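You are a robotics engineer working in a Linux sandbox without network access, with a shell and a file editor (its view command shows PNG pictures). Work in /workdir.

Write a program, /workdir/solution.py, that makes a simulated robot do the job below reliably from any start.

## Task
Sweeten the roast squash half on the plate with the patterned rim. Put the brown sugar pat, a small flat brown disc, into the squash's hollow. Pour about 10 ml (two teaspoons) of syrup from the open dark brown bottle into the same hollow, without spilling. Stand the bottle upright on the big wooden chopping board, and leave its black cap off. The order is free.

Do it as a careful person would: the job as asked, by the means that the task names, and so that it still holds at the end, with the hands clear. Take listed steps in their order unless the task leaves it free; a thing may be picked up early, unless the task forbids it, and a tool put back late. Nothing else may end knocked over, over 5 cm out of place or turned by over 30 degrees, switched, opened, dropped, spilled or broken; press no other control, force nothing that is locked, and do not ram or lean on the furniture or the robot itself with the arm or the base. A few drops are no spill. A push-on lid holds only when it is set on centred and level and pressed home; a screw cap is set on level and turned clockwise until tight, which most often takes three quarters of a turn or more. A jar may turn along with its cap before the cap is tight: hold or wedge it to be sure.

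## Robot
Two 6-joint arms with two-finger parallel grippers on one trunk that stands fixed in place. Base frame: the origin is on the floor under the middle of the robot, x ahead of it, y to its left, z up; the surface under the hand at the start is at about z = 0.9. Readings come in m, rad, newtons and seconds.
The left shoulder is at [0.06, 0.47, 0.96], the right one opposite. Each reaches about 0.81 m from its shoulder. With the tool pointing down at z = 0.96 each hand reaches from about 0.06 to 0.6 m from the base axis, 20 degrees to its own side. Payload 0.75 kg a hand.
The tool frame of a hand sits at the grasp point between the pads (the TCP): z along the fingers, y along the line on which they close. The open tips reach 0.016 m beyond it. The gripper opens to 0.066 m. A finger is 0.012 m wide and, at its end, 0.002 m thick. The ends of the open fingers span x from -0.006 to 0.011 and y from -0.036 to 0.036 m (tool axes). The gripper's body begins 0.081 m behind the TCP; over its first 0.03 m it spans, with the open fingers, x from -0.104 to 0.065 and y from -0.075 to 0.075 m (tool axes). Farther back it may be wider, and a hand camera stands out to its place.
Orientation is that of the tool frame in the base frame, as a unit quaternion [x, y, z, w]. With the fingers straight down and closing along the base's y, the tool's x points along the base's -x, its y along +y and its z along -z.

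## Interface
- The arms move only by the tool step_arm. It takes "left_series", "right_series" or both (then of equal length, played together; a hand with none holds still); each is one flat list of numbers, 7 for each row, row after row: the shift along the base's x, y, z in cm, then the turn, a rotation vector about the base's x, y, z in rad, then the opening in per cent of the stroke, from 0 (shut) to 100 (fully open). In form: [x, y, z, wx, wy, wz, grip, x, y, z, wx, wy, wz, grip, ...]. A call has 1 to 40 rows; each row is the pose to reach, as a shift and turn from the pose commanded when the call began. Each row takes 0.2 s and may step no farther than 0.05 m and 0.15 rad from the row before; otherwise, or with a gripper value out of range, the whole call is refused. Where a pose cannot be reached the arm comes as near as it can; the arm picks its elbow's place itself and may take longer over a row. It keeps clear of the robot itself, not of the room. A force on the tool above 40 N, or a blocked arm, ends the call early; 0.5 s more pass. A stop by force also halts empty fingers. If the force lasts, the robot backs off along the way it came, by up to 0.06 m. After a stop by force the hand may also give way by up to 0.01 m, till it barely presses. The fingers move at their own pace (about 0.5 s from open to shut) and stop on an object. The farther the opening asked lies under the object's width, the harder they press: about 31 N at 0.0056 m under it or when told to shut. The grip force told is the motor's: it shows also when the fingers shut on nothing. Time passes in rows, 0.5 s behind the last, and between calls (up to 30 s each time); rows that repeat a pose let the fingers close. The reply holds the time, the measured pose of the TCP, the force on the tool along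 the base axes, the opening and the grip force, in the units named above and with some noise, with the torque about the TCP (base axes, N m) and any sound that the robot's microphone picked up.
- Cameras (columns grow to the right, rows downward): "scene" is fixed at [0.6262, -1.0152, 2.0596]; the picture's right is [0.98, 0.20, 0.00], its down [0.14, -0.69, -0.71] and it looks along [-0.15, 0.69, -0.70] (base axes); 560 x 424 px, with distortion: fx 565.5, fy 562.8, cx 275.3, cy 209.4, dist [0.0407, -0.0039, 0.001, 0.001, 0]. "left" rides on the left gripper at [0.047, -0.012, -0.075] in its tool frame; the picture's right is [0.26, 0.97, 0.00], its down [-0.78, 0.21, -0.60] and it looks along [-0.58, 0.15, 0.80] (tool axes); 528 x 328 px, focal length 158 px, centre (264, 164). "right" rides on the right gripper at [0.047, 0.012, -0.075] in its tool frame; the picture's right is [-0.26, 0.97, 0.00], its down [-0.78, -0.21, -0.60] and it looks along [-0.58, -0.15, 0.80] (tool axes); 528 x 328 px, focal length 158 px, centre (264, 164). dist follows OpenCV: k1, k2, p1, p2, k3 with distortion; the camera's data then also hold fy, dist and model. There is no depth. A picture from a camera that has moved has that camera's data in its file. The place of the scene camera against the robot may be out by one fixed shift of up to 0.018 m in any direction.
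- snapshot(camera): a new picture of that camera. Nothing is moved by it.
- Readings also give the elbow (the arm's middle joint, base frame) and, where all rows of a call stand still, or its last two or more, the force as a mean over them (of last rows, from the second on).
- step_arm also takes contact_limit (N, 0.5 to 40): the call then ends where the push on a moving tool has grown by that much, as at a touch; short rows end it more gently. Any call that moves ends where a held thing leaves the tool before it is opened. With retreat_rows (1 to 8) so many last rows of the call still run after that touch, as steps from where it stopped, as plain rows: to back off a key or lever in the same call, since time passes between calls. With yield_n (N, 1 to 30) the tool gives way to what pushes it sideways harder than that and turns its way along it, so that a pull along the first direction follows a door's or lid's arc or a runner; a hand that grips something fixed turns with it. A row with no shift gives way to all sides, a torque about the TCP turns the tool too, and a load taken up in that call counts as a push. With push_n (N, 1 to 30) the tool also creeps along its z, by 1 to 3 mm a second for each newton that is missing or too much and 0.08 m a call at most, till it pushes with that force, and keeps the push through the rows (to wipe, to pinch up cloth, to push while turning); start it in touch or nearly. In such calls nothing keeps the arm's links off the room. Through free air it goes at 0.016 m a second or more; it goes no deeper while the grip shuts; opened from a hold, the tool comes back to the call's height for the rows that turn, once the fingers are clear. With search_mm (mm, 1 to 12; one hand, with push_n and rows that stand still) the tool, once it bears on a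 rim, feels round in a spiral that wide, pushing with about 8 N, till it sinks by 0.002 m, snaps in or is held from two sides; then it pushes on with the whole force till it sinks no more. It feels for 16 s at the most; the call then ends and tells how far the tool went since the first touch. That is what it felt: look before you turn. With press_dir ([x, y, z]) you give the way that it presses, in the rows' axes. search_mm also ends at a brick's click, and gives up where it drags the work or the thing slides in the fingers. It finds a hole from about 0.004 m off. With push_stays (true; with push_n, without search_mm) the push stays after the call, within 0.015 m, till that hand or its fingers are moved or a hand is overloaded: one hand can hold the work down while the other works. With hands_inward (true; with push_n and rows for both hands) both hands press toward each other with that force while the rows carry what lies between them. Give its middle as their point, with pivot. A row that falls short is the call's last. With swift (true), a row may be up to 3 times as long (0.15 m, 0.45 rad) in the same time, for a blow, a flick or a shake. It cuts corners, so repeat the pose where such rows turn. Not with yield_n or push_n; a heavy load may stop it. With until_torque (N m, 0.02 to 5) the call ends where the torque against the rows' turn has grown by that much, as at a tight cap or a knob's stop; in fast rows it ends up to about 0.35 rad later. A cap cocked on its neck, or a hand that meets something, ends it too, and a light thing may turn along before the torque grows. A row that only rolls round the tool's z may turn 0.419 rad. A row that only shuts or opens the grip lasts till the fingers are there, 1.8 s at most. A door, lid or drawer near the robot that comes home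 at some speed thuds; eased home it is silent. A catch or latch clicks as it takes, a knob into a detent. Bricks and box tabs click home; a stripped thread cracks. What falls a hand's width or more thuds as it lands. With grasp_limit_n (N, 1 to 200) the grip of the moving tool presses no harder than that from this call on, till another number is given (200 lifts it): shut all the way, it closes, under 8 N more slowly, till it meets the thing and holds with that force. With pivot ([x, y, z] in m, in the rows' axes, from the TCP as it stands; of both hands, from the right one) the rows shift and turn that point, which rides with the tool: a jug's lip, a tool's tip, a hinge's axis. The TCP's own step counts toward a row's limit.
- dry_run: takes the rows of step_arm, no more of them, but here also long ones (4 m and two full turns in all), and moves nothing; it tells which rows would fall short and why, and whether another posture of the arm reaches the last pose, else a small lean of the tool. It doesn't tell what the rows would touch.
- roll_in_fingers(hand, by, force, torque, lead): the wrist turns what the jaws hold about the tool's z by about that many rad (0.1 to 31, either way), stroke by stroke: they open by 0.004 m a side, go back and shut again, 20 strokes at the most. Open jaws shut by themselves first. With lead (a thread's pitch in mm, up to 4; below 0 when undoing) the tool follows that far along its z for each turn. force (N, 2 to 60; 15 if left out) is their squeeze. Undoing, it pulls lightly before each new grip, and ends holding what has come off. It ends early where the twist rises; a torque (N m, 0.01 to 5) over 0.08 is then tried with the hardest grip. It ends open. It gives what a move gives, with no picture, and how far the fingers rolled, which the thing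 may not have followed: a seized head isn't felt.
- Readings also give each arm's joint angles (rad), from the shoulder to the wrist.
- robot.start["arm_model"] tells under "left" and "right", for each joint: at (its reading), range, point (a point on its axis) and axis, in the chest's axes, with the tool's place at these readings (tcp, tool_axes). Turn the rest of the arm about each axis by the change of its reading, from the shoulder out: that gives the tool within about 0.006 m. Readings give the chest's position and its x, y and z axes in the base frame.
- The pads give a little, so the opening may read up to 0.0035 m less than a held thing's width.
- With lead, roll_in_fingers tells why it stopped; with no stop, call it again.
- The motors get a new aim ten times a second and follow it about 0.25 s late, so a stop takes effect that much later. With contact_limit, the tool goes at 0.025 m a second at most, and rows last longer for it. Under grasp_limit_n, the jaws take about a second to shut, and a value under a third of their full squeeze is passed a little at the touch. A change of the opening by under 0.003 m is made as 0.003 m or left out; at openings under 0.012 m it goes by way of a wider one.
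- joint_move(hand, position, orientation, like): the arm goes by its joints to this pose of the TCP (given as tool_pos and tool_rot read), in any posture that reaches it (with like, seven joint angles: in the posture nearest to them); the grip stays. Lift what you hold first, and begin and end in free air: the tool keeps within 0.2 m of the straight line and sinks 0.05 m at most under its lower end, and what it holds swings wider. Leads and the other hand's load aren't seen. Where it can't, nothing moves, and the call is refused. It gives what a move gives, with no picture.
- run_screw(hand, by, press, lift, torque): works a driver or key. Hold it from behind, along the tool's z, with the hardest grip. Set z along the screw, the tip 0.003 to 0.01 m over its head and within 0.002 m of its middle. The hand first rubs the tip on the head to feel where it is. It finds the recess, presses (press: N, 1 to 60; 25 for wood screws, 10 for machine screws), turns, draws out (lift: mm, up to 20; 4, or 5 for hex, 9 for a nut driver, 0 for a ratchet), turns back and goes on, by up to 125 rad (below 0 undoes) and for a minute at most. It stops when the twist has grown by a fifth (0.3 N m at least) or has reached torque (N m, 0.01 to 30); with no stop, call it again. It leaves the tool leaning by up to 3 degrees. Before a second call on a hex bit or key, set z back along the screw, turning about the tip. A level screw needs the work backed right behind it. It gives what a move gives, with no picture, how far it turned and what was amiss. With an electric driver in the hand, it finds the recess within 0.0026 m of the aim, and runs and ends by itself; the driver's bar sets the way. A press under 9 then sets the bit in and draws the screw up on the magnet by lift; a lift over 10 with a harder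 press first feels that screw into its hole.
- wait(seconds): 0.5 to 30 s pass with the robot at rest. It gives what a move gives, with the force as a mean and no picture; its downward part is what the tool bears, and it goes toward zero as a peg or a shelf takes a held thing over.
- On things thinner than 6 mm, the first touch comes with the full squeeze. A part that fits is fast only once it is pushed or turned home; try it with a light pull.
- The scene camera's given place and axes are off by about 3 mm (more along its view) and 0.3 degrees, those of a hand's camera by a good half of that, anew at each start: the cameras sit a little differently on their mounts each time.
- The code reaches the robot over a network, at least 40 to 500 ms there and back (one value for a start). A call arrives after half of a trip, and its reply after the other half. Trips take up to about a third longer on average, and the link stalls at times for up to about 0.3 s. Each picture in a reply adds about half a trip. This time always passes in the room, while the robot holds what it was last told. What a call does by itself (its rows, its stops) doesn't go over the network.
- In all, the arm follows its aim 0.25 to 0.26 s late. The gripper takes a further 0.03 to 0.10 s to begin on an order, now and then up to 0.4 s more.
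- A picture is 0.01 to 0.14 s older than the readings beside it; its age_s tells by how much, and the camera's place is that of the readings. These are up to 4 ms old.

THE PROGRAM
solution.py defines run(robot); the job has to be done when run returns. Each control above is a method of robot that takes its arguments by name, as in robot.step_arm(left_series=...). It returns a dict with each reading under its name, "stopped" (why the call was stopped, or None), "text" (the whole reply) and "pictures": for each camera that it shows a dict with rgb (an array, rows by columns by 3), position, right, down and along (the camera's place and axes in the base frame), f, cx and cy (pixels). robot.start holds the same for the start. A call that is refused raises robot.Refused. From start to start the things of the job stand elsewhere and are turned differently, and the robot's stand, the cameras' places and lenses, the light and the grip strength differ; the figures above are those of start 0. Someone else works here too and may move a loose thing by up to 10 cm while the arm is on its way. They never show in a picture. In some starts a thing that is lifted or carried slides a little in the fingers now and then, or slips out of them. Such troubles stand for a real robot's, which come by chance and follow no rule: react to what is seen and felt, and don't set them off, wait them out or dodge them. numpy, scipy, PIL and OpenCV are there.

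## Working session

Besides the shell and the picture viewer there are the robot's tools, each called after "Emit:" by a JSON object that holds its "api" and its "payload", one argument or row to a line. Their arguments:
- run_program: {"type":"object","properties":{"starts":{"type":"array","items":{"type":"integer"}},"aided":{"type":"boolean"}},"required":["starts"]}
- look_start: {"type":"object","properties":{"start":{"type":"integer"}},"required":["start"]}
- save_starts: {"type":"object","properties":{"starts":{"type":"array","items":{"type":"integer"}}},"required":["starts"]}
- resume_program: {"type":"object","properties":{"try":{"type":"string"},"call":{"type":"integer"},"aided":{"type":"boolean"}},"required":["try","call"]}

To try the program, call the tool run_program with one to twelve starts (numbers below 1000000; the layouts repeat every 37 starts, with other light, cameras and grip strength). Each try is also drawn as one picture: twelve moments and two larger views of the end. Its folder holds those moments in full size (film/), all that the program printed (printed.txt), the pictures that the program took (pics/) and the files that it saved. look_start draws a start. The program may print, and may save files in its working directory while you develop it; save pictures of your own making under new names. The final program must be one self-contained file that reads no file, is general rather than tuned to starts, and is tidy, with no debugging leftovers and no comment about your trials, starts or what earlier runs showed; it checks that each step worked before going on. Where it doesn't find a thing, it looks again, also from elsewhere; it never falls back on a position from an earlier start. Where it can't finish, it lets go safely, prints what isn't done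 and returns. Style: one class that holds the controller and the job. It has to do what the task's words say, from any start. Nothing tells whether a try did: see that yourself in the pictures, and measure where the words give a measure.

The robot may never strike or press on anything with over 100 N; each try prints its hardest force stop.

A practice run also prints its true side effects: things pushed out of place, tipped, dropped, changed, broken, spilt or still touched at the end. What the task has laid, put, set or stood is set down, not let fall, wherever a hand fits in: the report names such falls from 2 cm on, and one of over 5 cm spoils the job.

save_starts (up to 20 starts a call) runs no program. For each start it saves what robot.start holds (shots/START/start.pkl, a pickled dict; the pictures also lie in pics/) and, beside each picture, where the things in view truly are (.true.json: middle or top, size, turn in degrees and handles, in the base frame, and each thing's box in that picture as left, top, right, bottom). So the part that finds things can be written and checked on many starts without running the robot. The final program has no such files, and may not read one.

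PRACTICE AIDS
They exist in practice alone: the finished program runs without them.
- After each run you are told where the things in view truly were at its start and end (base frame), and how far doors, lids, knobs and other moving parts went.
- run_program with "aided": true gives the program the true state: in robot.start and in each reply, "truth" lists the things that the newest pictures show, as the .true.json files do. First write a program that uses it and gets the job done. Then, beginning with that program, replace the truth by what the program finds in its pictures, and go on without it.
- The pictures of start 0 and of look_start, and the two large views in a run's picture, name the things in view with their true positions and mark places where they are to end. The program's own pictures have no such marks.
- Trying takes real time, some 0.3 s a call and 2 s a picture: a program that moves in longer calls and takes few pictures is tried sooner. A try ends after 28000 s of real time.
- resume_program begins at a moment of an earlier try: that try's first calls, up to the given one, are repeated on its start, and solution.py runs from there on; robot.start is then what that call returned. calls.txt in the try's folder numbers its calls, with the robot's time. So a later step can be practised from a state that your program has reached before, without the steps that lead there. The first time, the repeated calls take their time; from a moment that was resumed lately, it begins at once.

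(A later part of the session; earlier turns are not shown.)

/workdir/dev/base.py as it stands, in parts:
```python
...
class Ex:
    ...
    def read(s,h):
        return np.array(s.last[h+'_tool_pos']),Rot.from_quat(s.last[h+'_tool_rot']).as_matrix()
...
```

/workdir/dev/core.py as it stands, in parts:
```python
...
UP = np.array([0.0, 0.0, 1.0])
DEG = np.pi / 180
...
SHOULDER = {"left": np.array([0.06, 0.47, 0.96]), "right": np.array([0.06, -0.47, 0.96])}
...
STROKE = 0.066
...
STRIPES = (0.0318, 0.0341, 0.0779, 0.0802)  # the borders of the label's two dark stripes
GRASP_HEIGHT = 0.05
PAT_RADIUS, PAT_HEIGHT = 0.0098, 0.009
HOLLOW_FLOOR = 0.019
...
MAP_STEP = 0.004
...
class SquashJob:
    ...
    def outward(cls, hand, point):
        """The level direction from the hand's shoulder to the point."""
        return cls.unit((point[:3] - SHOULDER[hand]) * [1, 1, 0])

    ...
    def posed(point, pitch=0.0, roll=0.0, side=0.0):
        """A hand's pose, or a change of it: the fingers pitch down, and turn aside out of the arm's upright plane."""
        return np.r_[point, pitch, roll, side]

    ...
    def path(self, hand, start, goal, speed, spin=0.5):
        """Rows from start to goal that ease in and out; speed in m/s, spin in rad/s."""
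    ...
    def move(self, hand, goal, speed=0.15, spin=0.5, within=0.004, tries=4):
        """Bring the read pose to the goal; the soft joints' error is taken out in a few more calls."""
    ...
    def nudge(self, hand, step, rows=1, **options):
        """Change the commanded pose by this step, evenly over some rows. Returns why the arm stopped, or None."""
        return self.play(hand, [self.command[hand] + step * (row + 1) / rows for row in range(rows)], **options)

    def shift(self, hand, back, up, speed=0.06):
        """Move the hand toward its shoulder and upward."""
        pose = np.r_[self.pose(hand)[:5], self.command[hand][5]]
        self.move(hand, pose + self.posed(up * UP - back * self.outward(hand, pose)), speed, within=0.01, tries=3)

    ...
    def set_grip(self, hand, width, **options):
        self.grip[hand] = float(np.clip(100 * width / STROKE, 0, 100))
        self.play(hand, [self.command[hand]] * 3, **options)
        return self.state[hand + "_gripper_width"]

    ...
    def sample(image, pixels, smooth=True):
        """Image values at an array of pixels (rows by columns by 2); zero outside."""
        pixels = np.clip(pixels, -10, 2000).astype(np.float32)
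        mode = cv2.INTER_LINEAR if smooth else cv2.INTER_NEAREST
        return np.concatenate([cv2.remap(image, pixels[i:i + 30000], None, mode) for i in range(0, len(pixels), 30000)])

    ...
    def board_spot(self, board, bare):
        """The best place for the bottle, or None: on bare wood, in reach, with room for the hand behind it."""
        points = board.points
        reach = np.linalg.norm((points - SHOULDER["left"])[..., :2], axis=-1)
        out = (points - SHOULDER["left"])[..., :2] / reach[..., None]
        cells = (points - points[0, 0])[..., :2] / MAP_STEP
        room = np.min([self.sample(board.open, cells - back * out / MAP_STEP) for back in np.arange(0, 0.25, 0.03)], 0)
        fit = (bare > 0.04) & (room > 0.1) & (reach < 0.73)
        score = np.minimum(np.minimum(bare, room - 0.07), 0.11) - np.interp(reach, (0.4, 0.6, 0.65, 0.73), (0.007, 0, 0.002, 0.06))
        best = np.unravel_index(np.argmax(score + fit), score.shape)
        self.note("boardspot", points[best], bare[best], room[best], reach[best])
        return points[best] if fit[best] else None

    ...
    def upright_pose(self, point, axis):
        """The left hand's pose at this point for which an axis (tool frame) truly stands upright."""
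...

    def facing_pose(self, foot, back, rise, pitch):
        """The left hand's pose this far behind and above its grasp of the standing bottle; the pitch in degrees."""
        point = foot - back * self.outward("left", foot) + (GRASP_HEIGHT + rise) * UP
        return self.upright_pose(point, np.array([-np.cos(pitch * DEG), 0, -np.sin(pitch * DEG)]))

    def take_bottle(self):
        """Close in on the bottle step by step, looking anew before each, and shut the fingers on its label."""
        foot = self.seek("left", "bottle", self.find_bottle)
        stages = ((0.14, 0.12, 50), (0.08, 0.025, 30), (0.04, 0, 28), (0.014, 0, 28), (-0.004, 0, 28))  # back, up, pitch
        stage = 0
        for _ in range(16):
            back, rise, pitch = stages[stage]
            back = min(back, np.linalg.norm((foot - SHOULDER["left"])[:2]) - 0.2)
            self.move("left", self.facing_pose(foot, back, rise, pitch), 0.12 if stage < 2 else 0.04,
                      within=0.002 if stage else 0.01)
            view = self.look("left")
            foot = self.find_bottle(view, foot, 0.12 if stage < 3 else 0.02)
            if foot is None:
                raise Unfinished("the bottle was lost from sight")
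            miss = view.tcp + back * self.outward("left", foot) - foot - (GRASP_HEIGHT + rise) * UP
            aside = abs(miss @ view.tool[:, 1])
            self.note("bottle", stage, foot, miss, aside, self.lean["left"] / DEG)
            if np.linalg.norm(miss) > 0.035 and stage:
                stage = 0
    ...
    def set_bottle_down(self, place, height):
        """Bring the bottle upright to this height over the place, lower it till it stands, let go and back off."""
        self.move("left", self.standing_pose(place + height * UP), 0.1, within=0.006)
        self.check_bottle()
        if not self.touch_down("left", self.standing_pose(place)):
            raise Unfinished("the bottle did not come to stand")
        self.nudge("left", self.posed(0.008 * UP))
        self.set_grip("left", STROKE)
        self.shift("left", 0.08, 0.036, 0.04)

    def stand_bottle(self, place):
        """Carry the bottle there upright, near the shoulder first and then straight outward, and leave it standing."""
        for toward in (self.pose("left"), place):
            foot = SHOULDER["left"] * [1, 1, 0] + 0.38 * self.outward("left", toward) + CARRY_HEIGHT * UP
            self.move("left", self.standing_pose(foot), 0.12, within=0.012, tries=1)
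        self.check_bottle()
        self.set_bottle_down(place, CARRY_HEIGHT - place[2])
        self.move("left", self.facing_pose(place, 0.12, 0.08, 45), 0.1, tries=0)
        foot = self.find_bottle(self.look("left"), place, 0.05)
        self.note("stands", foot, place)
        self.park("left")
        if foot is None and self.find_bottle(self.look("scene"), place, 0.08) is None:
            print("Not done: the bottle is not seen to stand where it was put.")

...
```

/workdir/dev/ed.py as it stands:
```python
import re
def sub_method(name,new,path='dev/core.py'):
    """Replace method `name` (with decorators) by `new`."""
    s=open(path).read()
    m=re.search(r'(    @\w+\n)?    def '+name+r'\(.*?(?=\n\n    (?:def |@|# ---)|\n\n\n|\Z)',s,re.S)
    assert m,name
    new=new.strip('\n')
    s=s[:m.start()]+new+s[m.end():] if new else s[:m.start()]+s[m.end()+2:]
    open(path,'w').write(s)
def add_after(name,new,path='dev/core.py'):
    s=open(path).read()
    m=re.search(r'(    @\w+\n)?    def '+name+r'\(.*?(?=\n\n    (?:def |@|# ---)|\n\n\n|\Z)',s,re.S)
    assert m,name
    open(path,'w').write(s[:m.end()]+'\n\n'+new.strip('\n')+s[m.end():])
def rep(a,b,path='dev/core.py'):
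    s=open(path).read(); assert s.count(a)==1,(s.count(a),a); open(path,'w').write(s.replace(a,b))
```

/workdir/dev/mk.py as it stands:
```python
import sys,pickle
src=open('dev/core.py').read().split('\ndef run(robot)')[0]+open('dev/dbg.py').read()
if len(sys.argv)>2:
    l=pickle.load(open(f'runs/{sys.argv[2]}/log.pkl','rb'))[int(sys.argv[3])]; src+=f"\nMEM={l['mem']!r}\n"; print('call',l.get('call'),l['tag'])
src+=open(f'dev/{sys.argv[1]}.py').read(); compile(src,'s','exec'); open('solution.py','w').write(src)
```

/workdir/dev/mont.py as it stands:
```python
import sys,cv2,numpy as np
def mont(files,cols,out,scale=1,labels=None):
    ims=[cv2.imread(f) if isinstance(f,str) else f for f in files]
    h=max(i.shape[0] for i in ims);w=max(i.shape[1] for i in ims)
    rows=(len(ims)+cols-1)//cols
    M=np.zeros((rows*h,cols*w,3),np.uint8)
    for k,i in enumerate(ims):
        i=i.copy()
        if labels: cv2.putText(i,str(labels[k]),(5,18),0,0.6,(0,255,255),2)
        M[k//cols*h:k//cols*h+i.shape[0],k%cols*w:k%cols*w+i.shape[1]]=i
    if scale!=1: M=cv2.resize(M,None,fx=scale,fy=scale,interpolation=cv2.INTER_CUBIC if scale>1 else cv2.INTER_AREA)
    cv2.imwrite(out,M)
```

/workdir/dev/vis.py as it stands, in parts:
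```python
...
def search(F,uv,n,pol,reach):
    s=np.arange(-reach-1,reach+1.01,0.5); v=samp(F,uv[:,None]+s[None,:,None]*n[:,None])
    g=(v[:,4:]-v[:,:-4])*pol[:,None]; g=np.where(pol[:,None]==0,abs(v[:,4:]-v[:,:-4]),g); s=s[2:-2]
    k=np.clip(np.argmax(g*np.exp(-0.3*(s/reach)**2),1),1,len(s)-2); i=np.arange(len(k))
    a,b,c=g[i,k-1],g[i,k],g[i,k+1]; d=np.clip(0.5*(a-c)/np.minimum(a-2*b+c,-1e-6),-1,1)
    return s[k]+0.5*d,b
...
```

View /workdir/dev/m0.png

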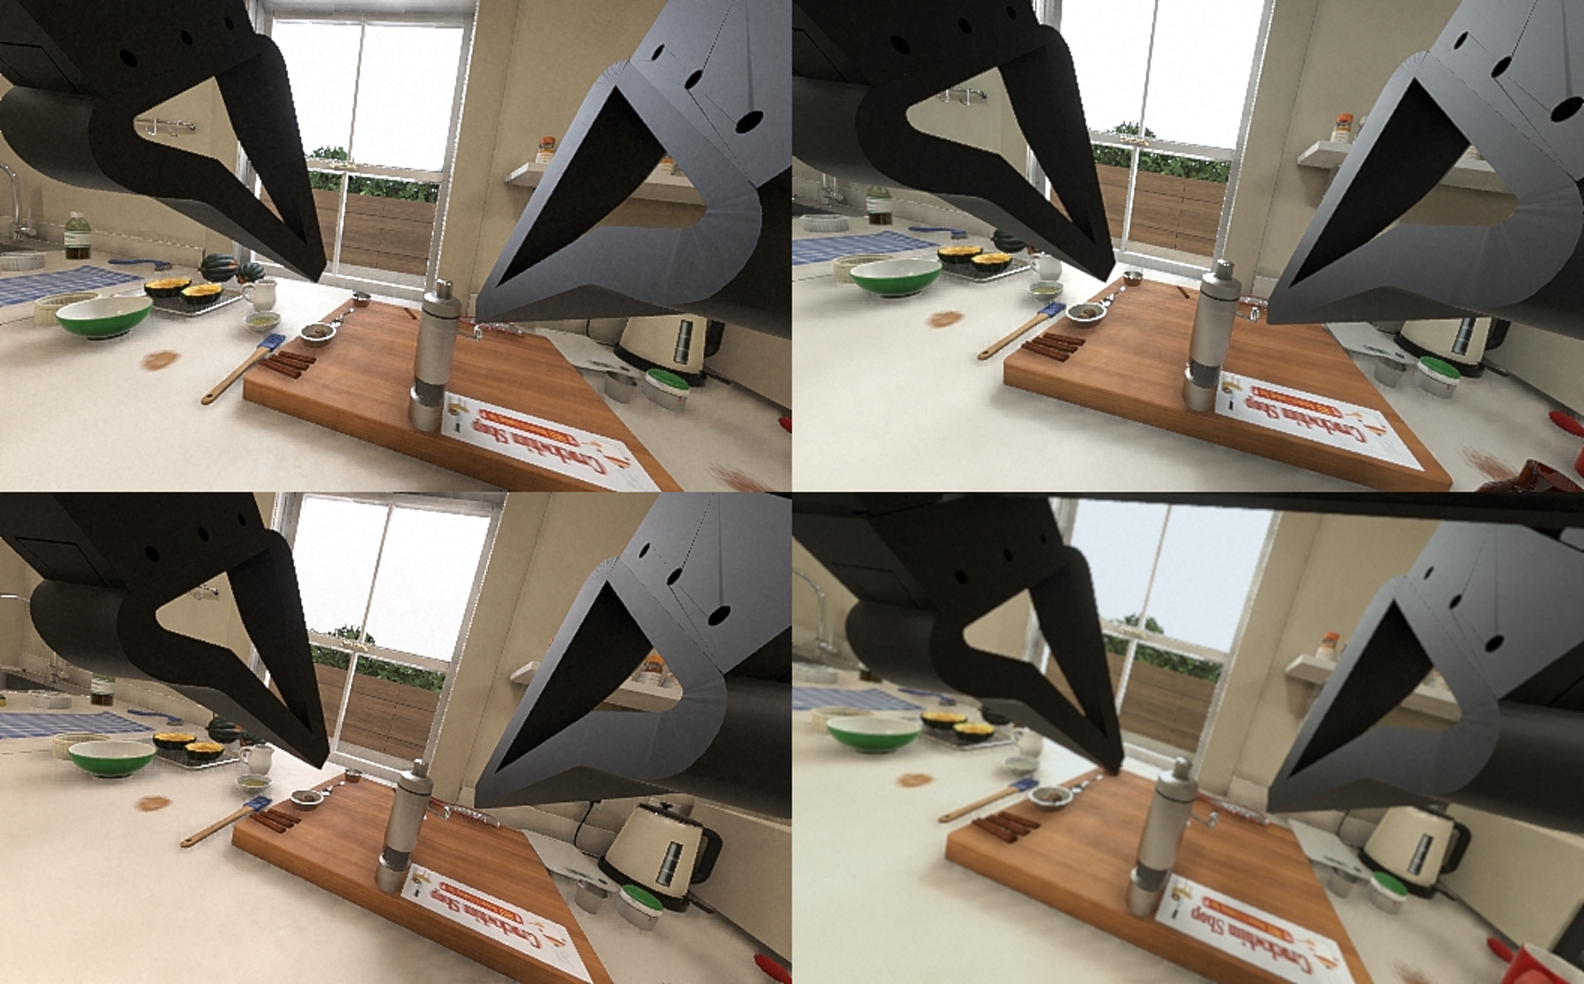

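```bash
cd /workdir; cat > dev/bs3.py <<'EOF'
from off import *
C=pickle.load(open('dev/maps.pkl','rb')); J=SquashJob.__new__(SquashJob)
def spot(board,bare,f):
    points=board.points
    reach=np.linalg.norm((points-SHOULDER['left'])[...,:2],axis=-1)
    out=(points-SHOULDER['left'])[...,:2]/reach[...,None]
    cells=(points-points[0,0])[...,:2]/MAP_STEP
    room=np.min([J.sample(board.open,cells-back*out/MAP_STEP) for back in np.arange(0,0.25,0.03)],0)
    fit=(bare>0.04)&(room>0.1)&(reach<0.73)
    best=np.unravel_index(np.argmax(f(bare,room,reach)+fit),fit.shape)
    return (points[best],bare[best],room[best],reach[best]) if fit[best] else None
def true(b,p):
    a=np.radians(b['yaw']); R=np.array([[np.cos(a),np.sin(a)],[-np.sin(a),np.cos(a)]]); c=np.array(b['centre'][:2])
    q=R@(p[:2]-c); o=R@J.outward('left',p)[:2]; n=np.array([-o[1],o[0]])
    def clear(c,r):
        d=np.array(c)-q; back=-d@o; lat=abs(d@n)
        bs=np.linspace(-0.03,0.3,60); w=np.interp(bs,(-0.03,0.0,0.05,0.3),(0.03,0.04,0.075,0.075))
        return np.min(np.hypot(np.maximum(lat-w,0),back-bs))-r
    tall=min(clear((0.013,0.197),0.028),clear((0.013,0.137),0.026),clear((-0.042,0.166),0.01))
    def box(c,h): return np.linalg.norm(np.maximum(np.abs(q-c)-h,0))
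    low=min(box((-0.143,0.175),(0.13,0.043)),box((-0.092,-0.198),(0.134,0.04)),box((0.258,0.174),(0.039,0.027)),box((0.258,0.081),(0.037,0.037)),box((0.096,-0.171),(0.025,0.035)),box((0.255,-0.044),(0.015,0.07)),box((0.251,-0.159),(0.03,0.03)))
    edge=min(0.305-abs(q[0]),0.228-abs(q[1]))
    return q,tall,low-0.028,edge-0.028
V={'old':lambda b,r,d:np.minimum(np.minimum(b,r-0.07),0.11)-np.interp(d,(0.4,0.6,0.65,0.73),(0.007,0,0.002,0.06)),
   'A':lambda b,r,d:np.minimum(np.minimum(b,r-0.1),0.11)-np.interp(d,(0.4,0.6,0.65,0.73),(0.007,0,0.002,0.04)),
   'B':lambda b,r,d:np.minimum(b,0.11)+2*np.minimum(r,0.15)-np.interp(d,(0.4,0.6,0.65,0.73),(0.007,0,0.002,0.1))}
for name,b,m,sb in C:
    if abs(b['yaw']+90)<1 and int(name.split('start')[1])%37 not in(0,7,14,17,18): continue
    line=f"{name} {b['yaw']:4.0f}"
    for k,f in V.items():
        s=spot(m,np.minimum(m.bare,sb+0.02),f) or spot(m,m.bare,f)
        q,t,l,e=true(b,s[0]); line+=f" | {k} q{np.round(q*1000).astype(int)} tall{t*1000:4.0f} low{l*1000:4.0f} edge{e*1000:4.0f} r{s[3]:.3f}"
    print(line)
EOF
python3 dev/bs3.py
```

```text
054_start74  -90 | old q[-41 -70] tall 152 low  60 edge 130 r0.644 | A q[-37 -86] tall 168 low  44 edge 114 r0.628 | B q[-33 -70] tall 152 low  60 edge 130 r0.644
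055_start74  -90 | old q[-37 -62] tall 144 low  68 edge 138 r0.652 | A q[-13 -74] tall 156 low  56 edge 126 r0.640 | B q[-33 -66] tall 148 low  64 edge 134 r0.648
054_start77   85 | old q[-148   89] tall  -0 low  15 edge 111 r0.655 | A q[-227   66] tall  55 low  38 edge  50 r0.700 | B q[-204   89] tall  45 low  15 edge  73 r0.672
055_start77   85 | old q[-152   81] tall   1 low  23 edge 119 r0.664 | A q[-222   63] tall  51 low  41 edge  55 r0.702 | B q[-196   85] tall  37 low  19 edge  81 r0.672
056_start77   85 | old q[-140   90] tall  -6 low  14 edge 110 r0.653 | A q[-223   67] tall  53 low  37 edge  54 r0.698 | B q[-201   89] tall  42 low  15 edge  76 r0.670
054_start79   91 | old q[-204   79] tall  40 low  25 edge  73 r0.634 | A q[-219   95] tall  56 low   9 edge  58 r0.624 | B q[-208   83] tall  44 low  21 edge  69 r0.631
052_start42   91 | old q[-200   70] tall  35 low  34 edge  77 r0.640 | A q[-216   87] tall  51 low  17 edge  61 r0.630 | B q[-204   75] tall  39 low  29 edge  73 r0.638
052_start43   93 | old q[147  78] tall  14 low  46 edge 122 r0.635 | A q[-229   86] tall  51 low  18 edge  48 r0.686 | B q[-232   94] tall  56 low  10 edge  45 r0.680
055_start80   93 | old q[143 155] tall  20 low  48 edge  45 r0.559 | A q[-253   75] tall  64 low  29 edge  24 r0.706 | B q[-233   90] tall  55 low  14 edge  44 r0.683
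052_start44  -90 | old q[  5 -74] tall 155 low  56 edge 126 r0.640 | A q[  9 -90] tall 171 low  40 edge 110 r0.624 | B q[  1 -70] tall 151 low  60 edge 130 r0.644
055_start81  -90 | old q[-171  -50] tall 196 low  80 edge 106 r0.689 | A q[-155  -66] tall 196 low  64 edge 122 r0.669 | B q[ -11 -106] tall 186 low  24 edge  94 r0.608
056_start85   87 | old q[-188   75] tall  34 low  29 edge  89 r0.696 | A q[-240   73] tall  74 low  31 edge  37 r0.713 | B q[-198  103] tall  48 low   1 edge  79 r0.672
053_start48   87 | old q[129 204] tall  20 low  62 edge  -4 r0.564 | A q[-236   69] tall  69 low  35 edge  41 r0.715 | B q[-197   95] tall  45 low   9 edge  80 r0.679
056_start86    4 | old q[-229  -25] tall 215 low 105 edge  48 r0.516 | A q[-262  -31] tall 243 low 104 edge  15 r0.485 | B q[-201  -27] tall 199 low 103 edge  76 r0.544
053_start49    4 | old q[-238  -28] tall 224 low 102 edge  39 r0.508 | A q[-270  -30] tall 248 low 107 edge   7 r0.477 | B q[-214  -30] tall 209 low 100 edge  63 r0.532
056_start87  180 | old q[127 -18] tall 125 low  85 edge 150 r0.600 | A q[139 -10] tall 125 low  70 edge 138 r0.588 | B q[127 -18] tall 125 low  85 edge 150 r0.600
053_start50  180 | old q[139  -2] tall 119 low  66 edge 138 r0.588 | A q[159   6] tall 128 low  45 edge 118 r0.569 | B q[127 -18] tall 125 low  85 edge 150 r0.600
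053_start51  -90 | old q[  3 -86] tall 165 low  44 edge 114 r0.631 | A q[ 95 -66] tall 154 low  42 edge 134 r0.649 | B q[ -1 -70] tall 149 low  60 edge 130 r0.647
053_start52  176 | old q[122 -33] tall 135 low  75 edge 155 r0.640 | A q[128 -16] tall 124 low  82 edge 149 r0.633 | B q[126 -44] tall 148 low  64 edge 151 r0.636
053_start54  -90 | old q[107 -86] tall 176 low  22 edge 114 r0.630 | A q[ 107 -114] tall 203 low  -6 edge  86 r0.602 | B q[103 -66] tall 156 low  42 edge 134 r0.649
052_start55  -90 | old q[-71 -62] tall 152 low  68 edge 138 r0.652 | A q[-87 -70] tall 164 low  60 edge 130 r0.644 | B q[-43 -66] tall 151 low  64 edge 134 r0.649
```

```bash
cd /workdir; python3 - <<'EOF'
s=open('dev/bs3.py').read()
a=s.index("V={"); b=s.index("for name,b,m,sb")
s=s[:a]+'''V={'C':lambda b,r,d:np.minimum(b,0.11)+2*np.minimum(r,0.15)-np.interp(d,(0.6,0.65,0.73),(0,0.002,0.06)),
   'D':lambda b,r,d:np.minimum(b,0.11)+2*np.minimum(r,0.15)-np.interp(d,(0.6,0.65,0.7,0.73),(0,0.002,0.025,0.06)),
   'E':lambda b,r,d:np.minimum(b,0.11)+2*np.minimum(r,0.16)-np.interp(d,(0.6,0.66,0.73),(0,0.002,0.06))}
'''+s[b:]
open('dev/bs3.py','w').write(s)
EOF
python3 dev/bs3.py
```

```text
054_start74  -90 | C q[-33 -70] tall 152 low  60 edge 130 r0.644 | D q[-33 -70] tall 152 low  60 edge 130 r0.644 | E q[-33 -70] tall 152 low  60 edge 130 r0.644
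055_start74  -90 | C q[-37 -62] tall 144 low  68 edge 138 r0.652 | D q[-37 -62] tall 144 low  68 edge 138 r0.652 | E q[-37 -62] tall 144 low  68 edge 138 r0.652
054_start77   85 | C q[-214   56] tall  43 low  48 edge  63 r0.706 | D q[-210   60] tall  42 low  44 edge  67 r0.701 | E q[-223   71] tall  54 low  33 edge  54 r0.695
055_start77   85 | C q[-209   52] tall  39 low  52 edge  68 r0.708 | D q[-206   56] tall  37 low  48 edge  71 r0.703 | E q[-218   63] tall  48 low  41 edge  59 r0.700
056_start77   85 | C q[-210   56] tall  40 low  48 edge  67 r0.704 | D q[-210   60] tall  42 low  44 edge  67 r0.701 | E q[-223   67] tall  53 low  37 edge  54 r0.698
054_start79   91 | C q[-208   83] tall  44 low  21 edge  69 r0.631 | D q[-208   83] tall  44 low  21 edge  69 r0.631 | E q[-219   95] tall  56 low   9 edge  58 r0.624
052_start42   91 | C q[-204   75] tall  39 low  29 edge  73 r0.638 | D q[-204   75] tall  39 low  29 edge  73 r0.638 | E q[-216   87] tall  51 low  17 edge  61 r0.630
052_start43   93 | C q[-242   67] tall  54 low  37 edge  35 r0.709 | D q[-237   79] tall  54 low  25 edge  40 r0.696 | E q[-245   91] tall  63 low  13 edge  32 r0.688
055_start80   93 | C q[-246   63] tall  55 low  41 edge  31 r0.714 | D q[-245   75] tall  59 low  29 edge  32 r0.703 | E q[-257   76] tall  67 low  28 edge  20 r0.708
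052_start44  -90 | C q[  1 -70] tall 151 low  60 edge 130 r0.644 | D q[  1 -70] tall 151 low  60 edge 130 r0.644 | E q[  1 -70] tall 151 low  60 edge 130 r0.644
055_start81  -90 | C q[-179  -42] tall 197 low  88 edge  98 r0.699 | D q[-179  -42] tall 197 low  88 edge  98 r0.699 | E q[-151  -70] tall 196 low  60 edge 126 r0.665
056_start85   87 | C q[-215   50] tall  49 low  54 edge  62 r0.727 | D q[-208   74] tall  50 low  30 edge  69 r0.702 | E q[-224   61] tall  58 low  43 edge  53 r0.719
053_start48   87 | C q[-215   50] tall  49 low  54 edge  62 r0.727 | D q[-208   74] tall  50 low  30 edge  69 r0.702 | E q[-224   61] tall  58 low  43 edge  53 r0.719
056_start86    4 | C q[-201  -27] tall 199 low 103 edge  76 r0.544 | D q[-201  -27] tall 199 low 103 edge  76 r0.544 | E q[-201  -27] tall 199 low 103 edge  76 r0.544
053_start49    4 | C q[-214  -30] tall 209 low 100 edge  63 r0.532 | D q[-214  -30] tall 209 low 100 edge  63 r0.532 | E q[-214  -30] tall 209 low 100 edge  63 r0.532
056_start87  180 | C q[131 -14] tall 124 low  79 edge 146 r0.596 | D q[131 -14] tall 124 low  79 edge 146 r0.596 | E q[131 -14] tall 124 low  79 edge 146 r0.596
053_start50  180 | C q[131  -2] tall 114 low  73 edge 146 r0.596 | D q[131  -2] tall 114 low  73 edge 146 r0.596 | E q[131  -2] tall 114 low  73 edge 146 r0.596
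053_start51  -90 | C q[ -1 -70] tall 149 low  60 edge 130 r0.647 | D q[ -1 -70] tall 149 low  60 edge 130 r0.647 | E q[ 27 -58] tall 139 low  62 edge 142 r0.657
053_start52  176 | C q[126 -44] tall 148 low  64 edge 151 r0.636 | D q[126 -44] tall 148 low  64 edge 151 r0.636 | E q[126 -44] tall 148 low  64 edge 151 r0.636
053_start54  -90 | C q[103 -46] tall 137 low  62 edge 154 r0.669 | D q[103 -46] tall 137 low  62 edge 154 r0.669 | E q[103 -46] tall 137 low  62 edge 154 r0.669
052_start55  -90 | C q[-43 -66] tall 151 low  64 edge 134 r0.649 | D q[-59 -54] tall 141 low  76 edge 146 r0.661 | E q[-71 -54] tall 144 low  76 edge 146 r0.660
```

```bash
cd /workdir; for d in runs/05[56]_start*; do echo -n "$d "; python3 - $d <<'EOF'
import sys,re
M=open(sys.argv[1]+'/moves.txt').read().splitlines()
i=max(k for k,m in enumerate(M) if ' l set_grip' in m)
def z(m): return re.search(r'\[(.*?)\]',m).group(1).split()
print(' | '.join(m.split()[4][:5]+' '+' '.join(z(m)) for m in M[i-2:i+3]))
EOF
done
```

```text
runs/055_start41 nudge 0.714 0.421 1.038 | nudge 0.714 0.421 1.038 | set_g 0.713 0.42 1.035 | move 0.639 0.426 1.058 | nudge 0.634 0.426 1.068
runs/055_start74 nudge 0.723 0.47 0.996 | nudge 0.722 0.47 0.996 | set_g 0.722 0.469 0.996 | move 0.644 0.47 1.013 | nudge 0.642 0.469 1.026
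runs/055_start75 nudge 0.72 0.458 0.995 | nudge 0.719 0.458 0.995 | set_g 0.719 0.458 0.996 | move 0.642 0.459 1.014 | nudge 0.64 0.46 1.026
runs/055_start76 nudge 0.712 0.511 1.018 | nudge 0.712 0.51 1.018 | set_g 0.712 0.51 1.018 | move 0.636 0.506 1.038 | nudge 0.633 0.506 1.051
runs/055_start77 nudge 0.693 0.252 1.034 | nudge 0.693 0.252 1.034 | set_g 0.692 0.252 1.034 | move 0.62 0.277 1.072 | move 0.573 0.293 1.067
runs/055_start80 nudge 0.616 0.582 1. | nudge 0.615 0.582 0.999 | set_g 0.615 0.582 1. | move 0.541 0.568 1.022 | nudge 0.537 0.568 1.033
runs/055_start81 nudge 0.74 0.658 1. | nudge 0.739 0.658 0.999 | set_g 0.739 0.658 0.999 | move 0.665 0.638 1.017 | nudge 0.662 0.639 1.03
runs/055_start82 nudge 0.701 0.507 0.998 | nudge 0.701 0.507 0.998 | set_g 0.7 0.505 0.997 | move 0.622 0.502 1.019 | nudge 0.621 0.502 1.029
runs/056_start41 nudge 0.724 0.423 0.998 | nudge 0.724 0.423 0.998 | set_g 0.723 0.423 0.995 | move 0.646 0.428 1.013 | nudge 0.644 0.428 1.027
runs/056_start76 nudge 0.717 0.505 0.988 | nudge 0.717 0.505 0.988 | set_g 0.717 0.505 0.988 | move 0.638 0.501 1.006 | nudge 0.637 0.501 1.019
runs/056_start77 nudge 0.693 0.263 0.989 | nudge 0.693 0.263 0.989 | set_g 0.692 0.264 0.986 | move 0.619 0.288 1.002 | nudge 0.616 0.288 1.018
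runs/056_start83 nudge 0.71 0.455 0.986 | nudge 0.71 0.454 0.985 | set_g 0.71 0.454 0.985 | move 0.632 0.456 1.004 | nudge 0.63 0.455 1.017
runs/056_start84 nudge 0.706 0.498 0.984 | nudge 0.706 0.497 0.984 | set_g 0.705 0.498 0.98 | move 0.627 0.494 0.998 | nudge 0.625 0.493 1.013
runs/056_start85 nudge 0.729 0.261 0.988 | nudge 0.728 0.261 0.988 | set_g 0.728 0.261 0.988 | move 0.656 0.284 1.006 | nudge 0.653 0.286 1.02
runs/056_start86 nudge 0.586 0.454 0.982 | nudge 0.585 0.454 0.982 | set_g 0.582 0.455 0.976 | move 0.505 0.456 1.001 | nudge 0.501 0.457 1.011
runs/056_start87 nudge 0.665 0.467 0.991 | nudge 0.664 0.468 0.991 | set_g 0.664 0.468 0.991 | move 0.588 0.468 1.015 | nudge 0.584 0.467 1.024
```

```bash
cd /workdir; cp dev/core.py dev/core_v7.py; cat > dev/e38.py <<'EOF'
import sys; sys.path.insert(0,'dev')
from ed import *
rep('GRASP_HEIGHT = 0.05\n','GRASP_HEIGHT, GRASP_PITCH = 0.06, 32 * DEG  # the camera under the hand then clears what lies on the board\n')
rep('''        stages = ((0.14, 0.12, 50), (0.08, 0.025, 30), (0.04, 0, 28), (0.014, 0, 28), (-0.004, 0, 28))  # back, up, pitch
''','''        stages = ((0.14, 0.11), (0.08, 0.02), (0.04, 0), (0.014, 0), (-0.004, 0))  # behind and above the grasp
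''')
rep('''            back, rise, pitch = stages[stage]
''','''            back, rise = stages[stage]
''')
rep('''            self.move("left", self.facing_pose(foot, back, rise, pitch), 0.12 if stage < 2 else 0.04,
                      within=0.002 if stage else 0.01)
''','''            self.move("left", self.facing_pose(foot, back, rise), 0.12 if stage < 2 else 0.04, within=0.002 if stage else 0.01)
''')
sub_method('facing_pose','''
    def facing_pose(self, foot, back, rise):
        """The left hand's pose this far behind and above its grasp of the standing bottle; the higher, the steeper."""
        point = foot - back * self.outward("left", foot) + (GRASP_HEIGHT + rise) * UP
        pitch = GRASP_PITCH + 2.8 * rise
        return self.upright_pose(point, np.array([-np.cos(pitch), 0, -np.sin(pitch)]))
''')
rep('self.facing_pose(place, 0.12, 0.08, 45)','self.facing_pose(place, 0.12, 0.08)')
rep('''        self.set_grip("left", STROKE)
        self.shift("left", 0.08, 0.036, 0.04)
''','''        self.set_grip("left", STROKE)
        self.nudge("left", self.posed(0.015 * UP), 2)  # takes up the joints' friction, so the hand rises as it leaves
        self.shift("left", 0.08, 0.036, 0.04)
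''')
rep('''        fit = (bare > 0.04) & (room > 0.1) & (reach < 0.73)
        score = np.minimum(np.minimum(bare, room - 0.07), 0.11) - np.interp(reach, (0.4, 0.6, 0.65, 0.73), (0.007, 0, 0.002, 0.06))
''','''        fit = (bare > 0.04) & (room > 0.1) & (reach < 0.73)
        strain = np.interp(reach, (0.6, 0.65, 0.7, 0.73), (0, 0.002, 0.025, 0.06))
        score = np.minimum(bare, 0.11) + 2 * np.minimum(room, 0.15) - strain
''')
rep('''        """The best place for the bottle, or None: on bare wood, in reach, with room for the hand behind it."""
''','''        """The best place for the bottle, or None: on bare wood, in reach, with room for the hand behind it.

        Tall things get a wide berth, since thin parts may stick out from them unseen."""
''')
EOF
python3 dev/e38.py && python3 dev/mk.py full; grep -n "GRASP_HEIGHT\|facing_pose" dev/core.py
```

```text
45:GRASP_HEIGHT, GRASP_PITCH = 0.06, 32 * DEG  # the camera under the hand then clears what lies on the board
843:    def facing_pose(self, foot, back, rise):
845:        point = foot - back * self.outward("left", foot) + (GRASP_HEIGHT + rise) * UP
857:            self.move("left", self.facing_pose(foot, back, rise), 0.12 if stage < 2 else 0.04, within=0.002 if stage else 0.01)
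862:            miss = view.tcp + back * self.outward("left", foot) - foot - (GRASP_HEIGHT + rise) * UP
913:        self.move("left", self.facing_pose(place, 0.12, 0.08), 0.1, tries=0)
950:            if -self.held.foot @ self.held.axis > GRASP_HEIGHT + 0.015:
```

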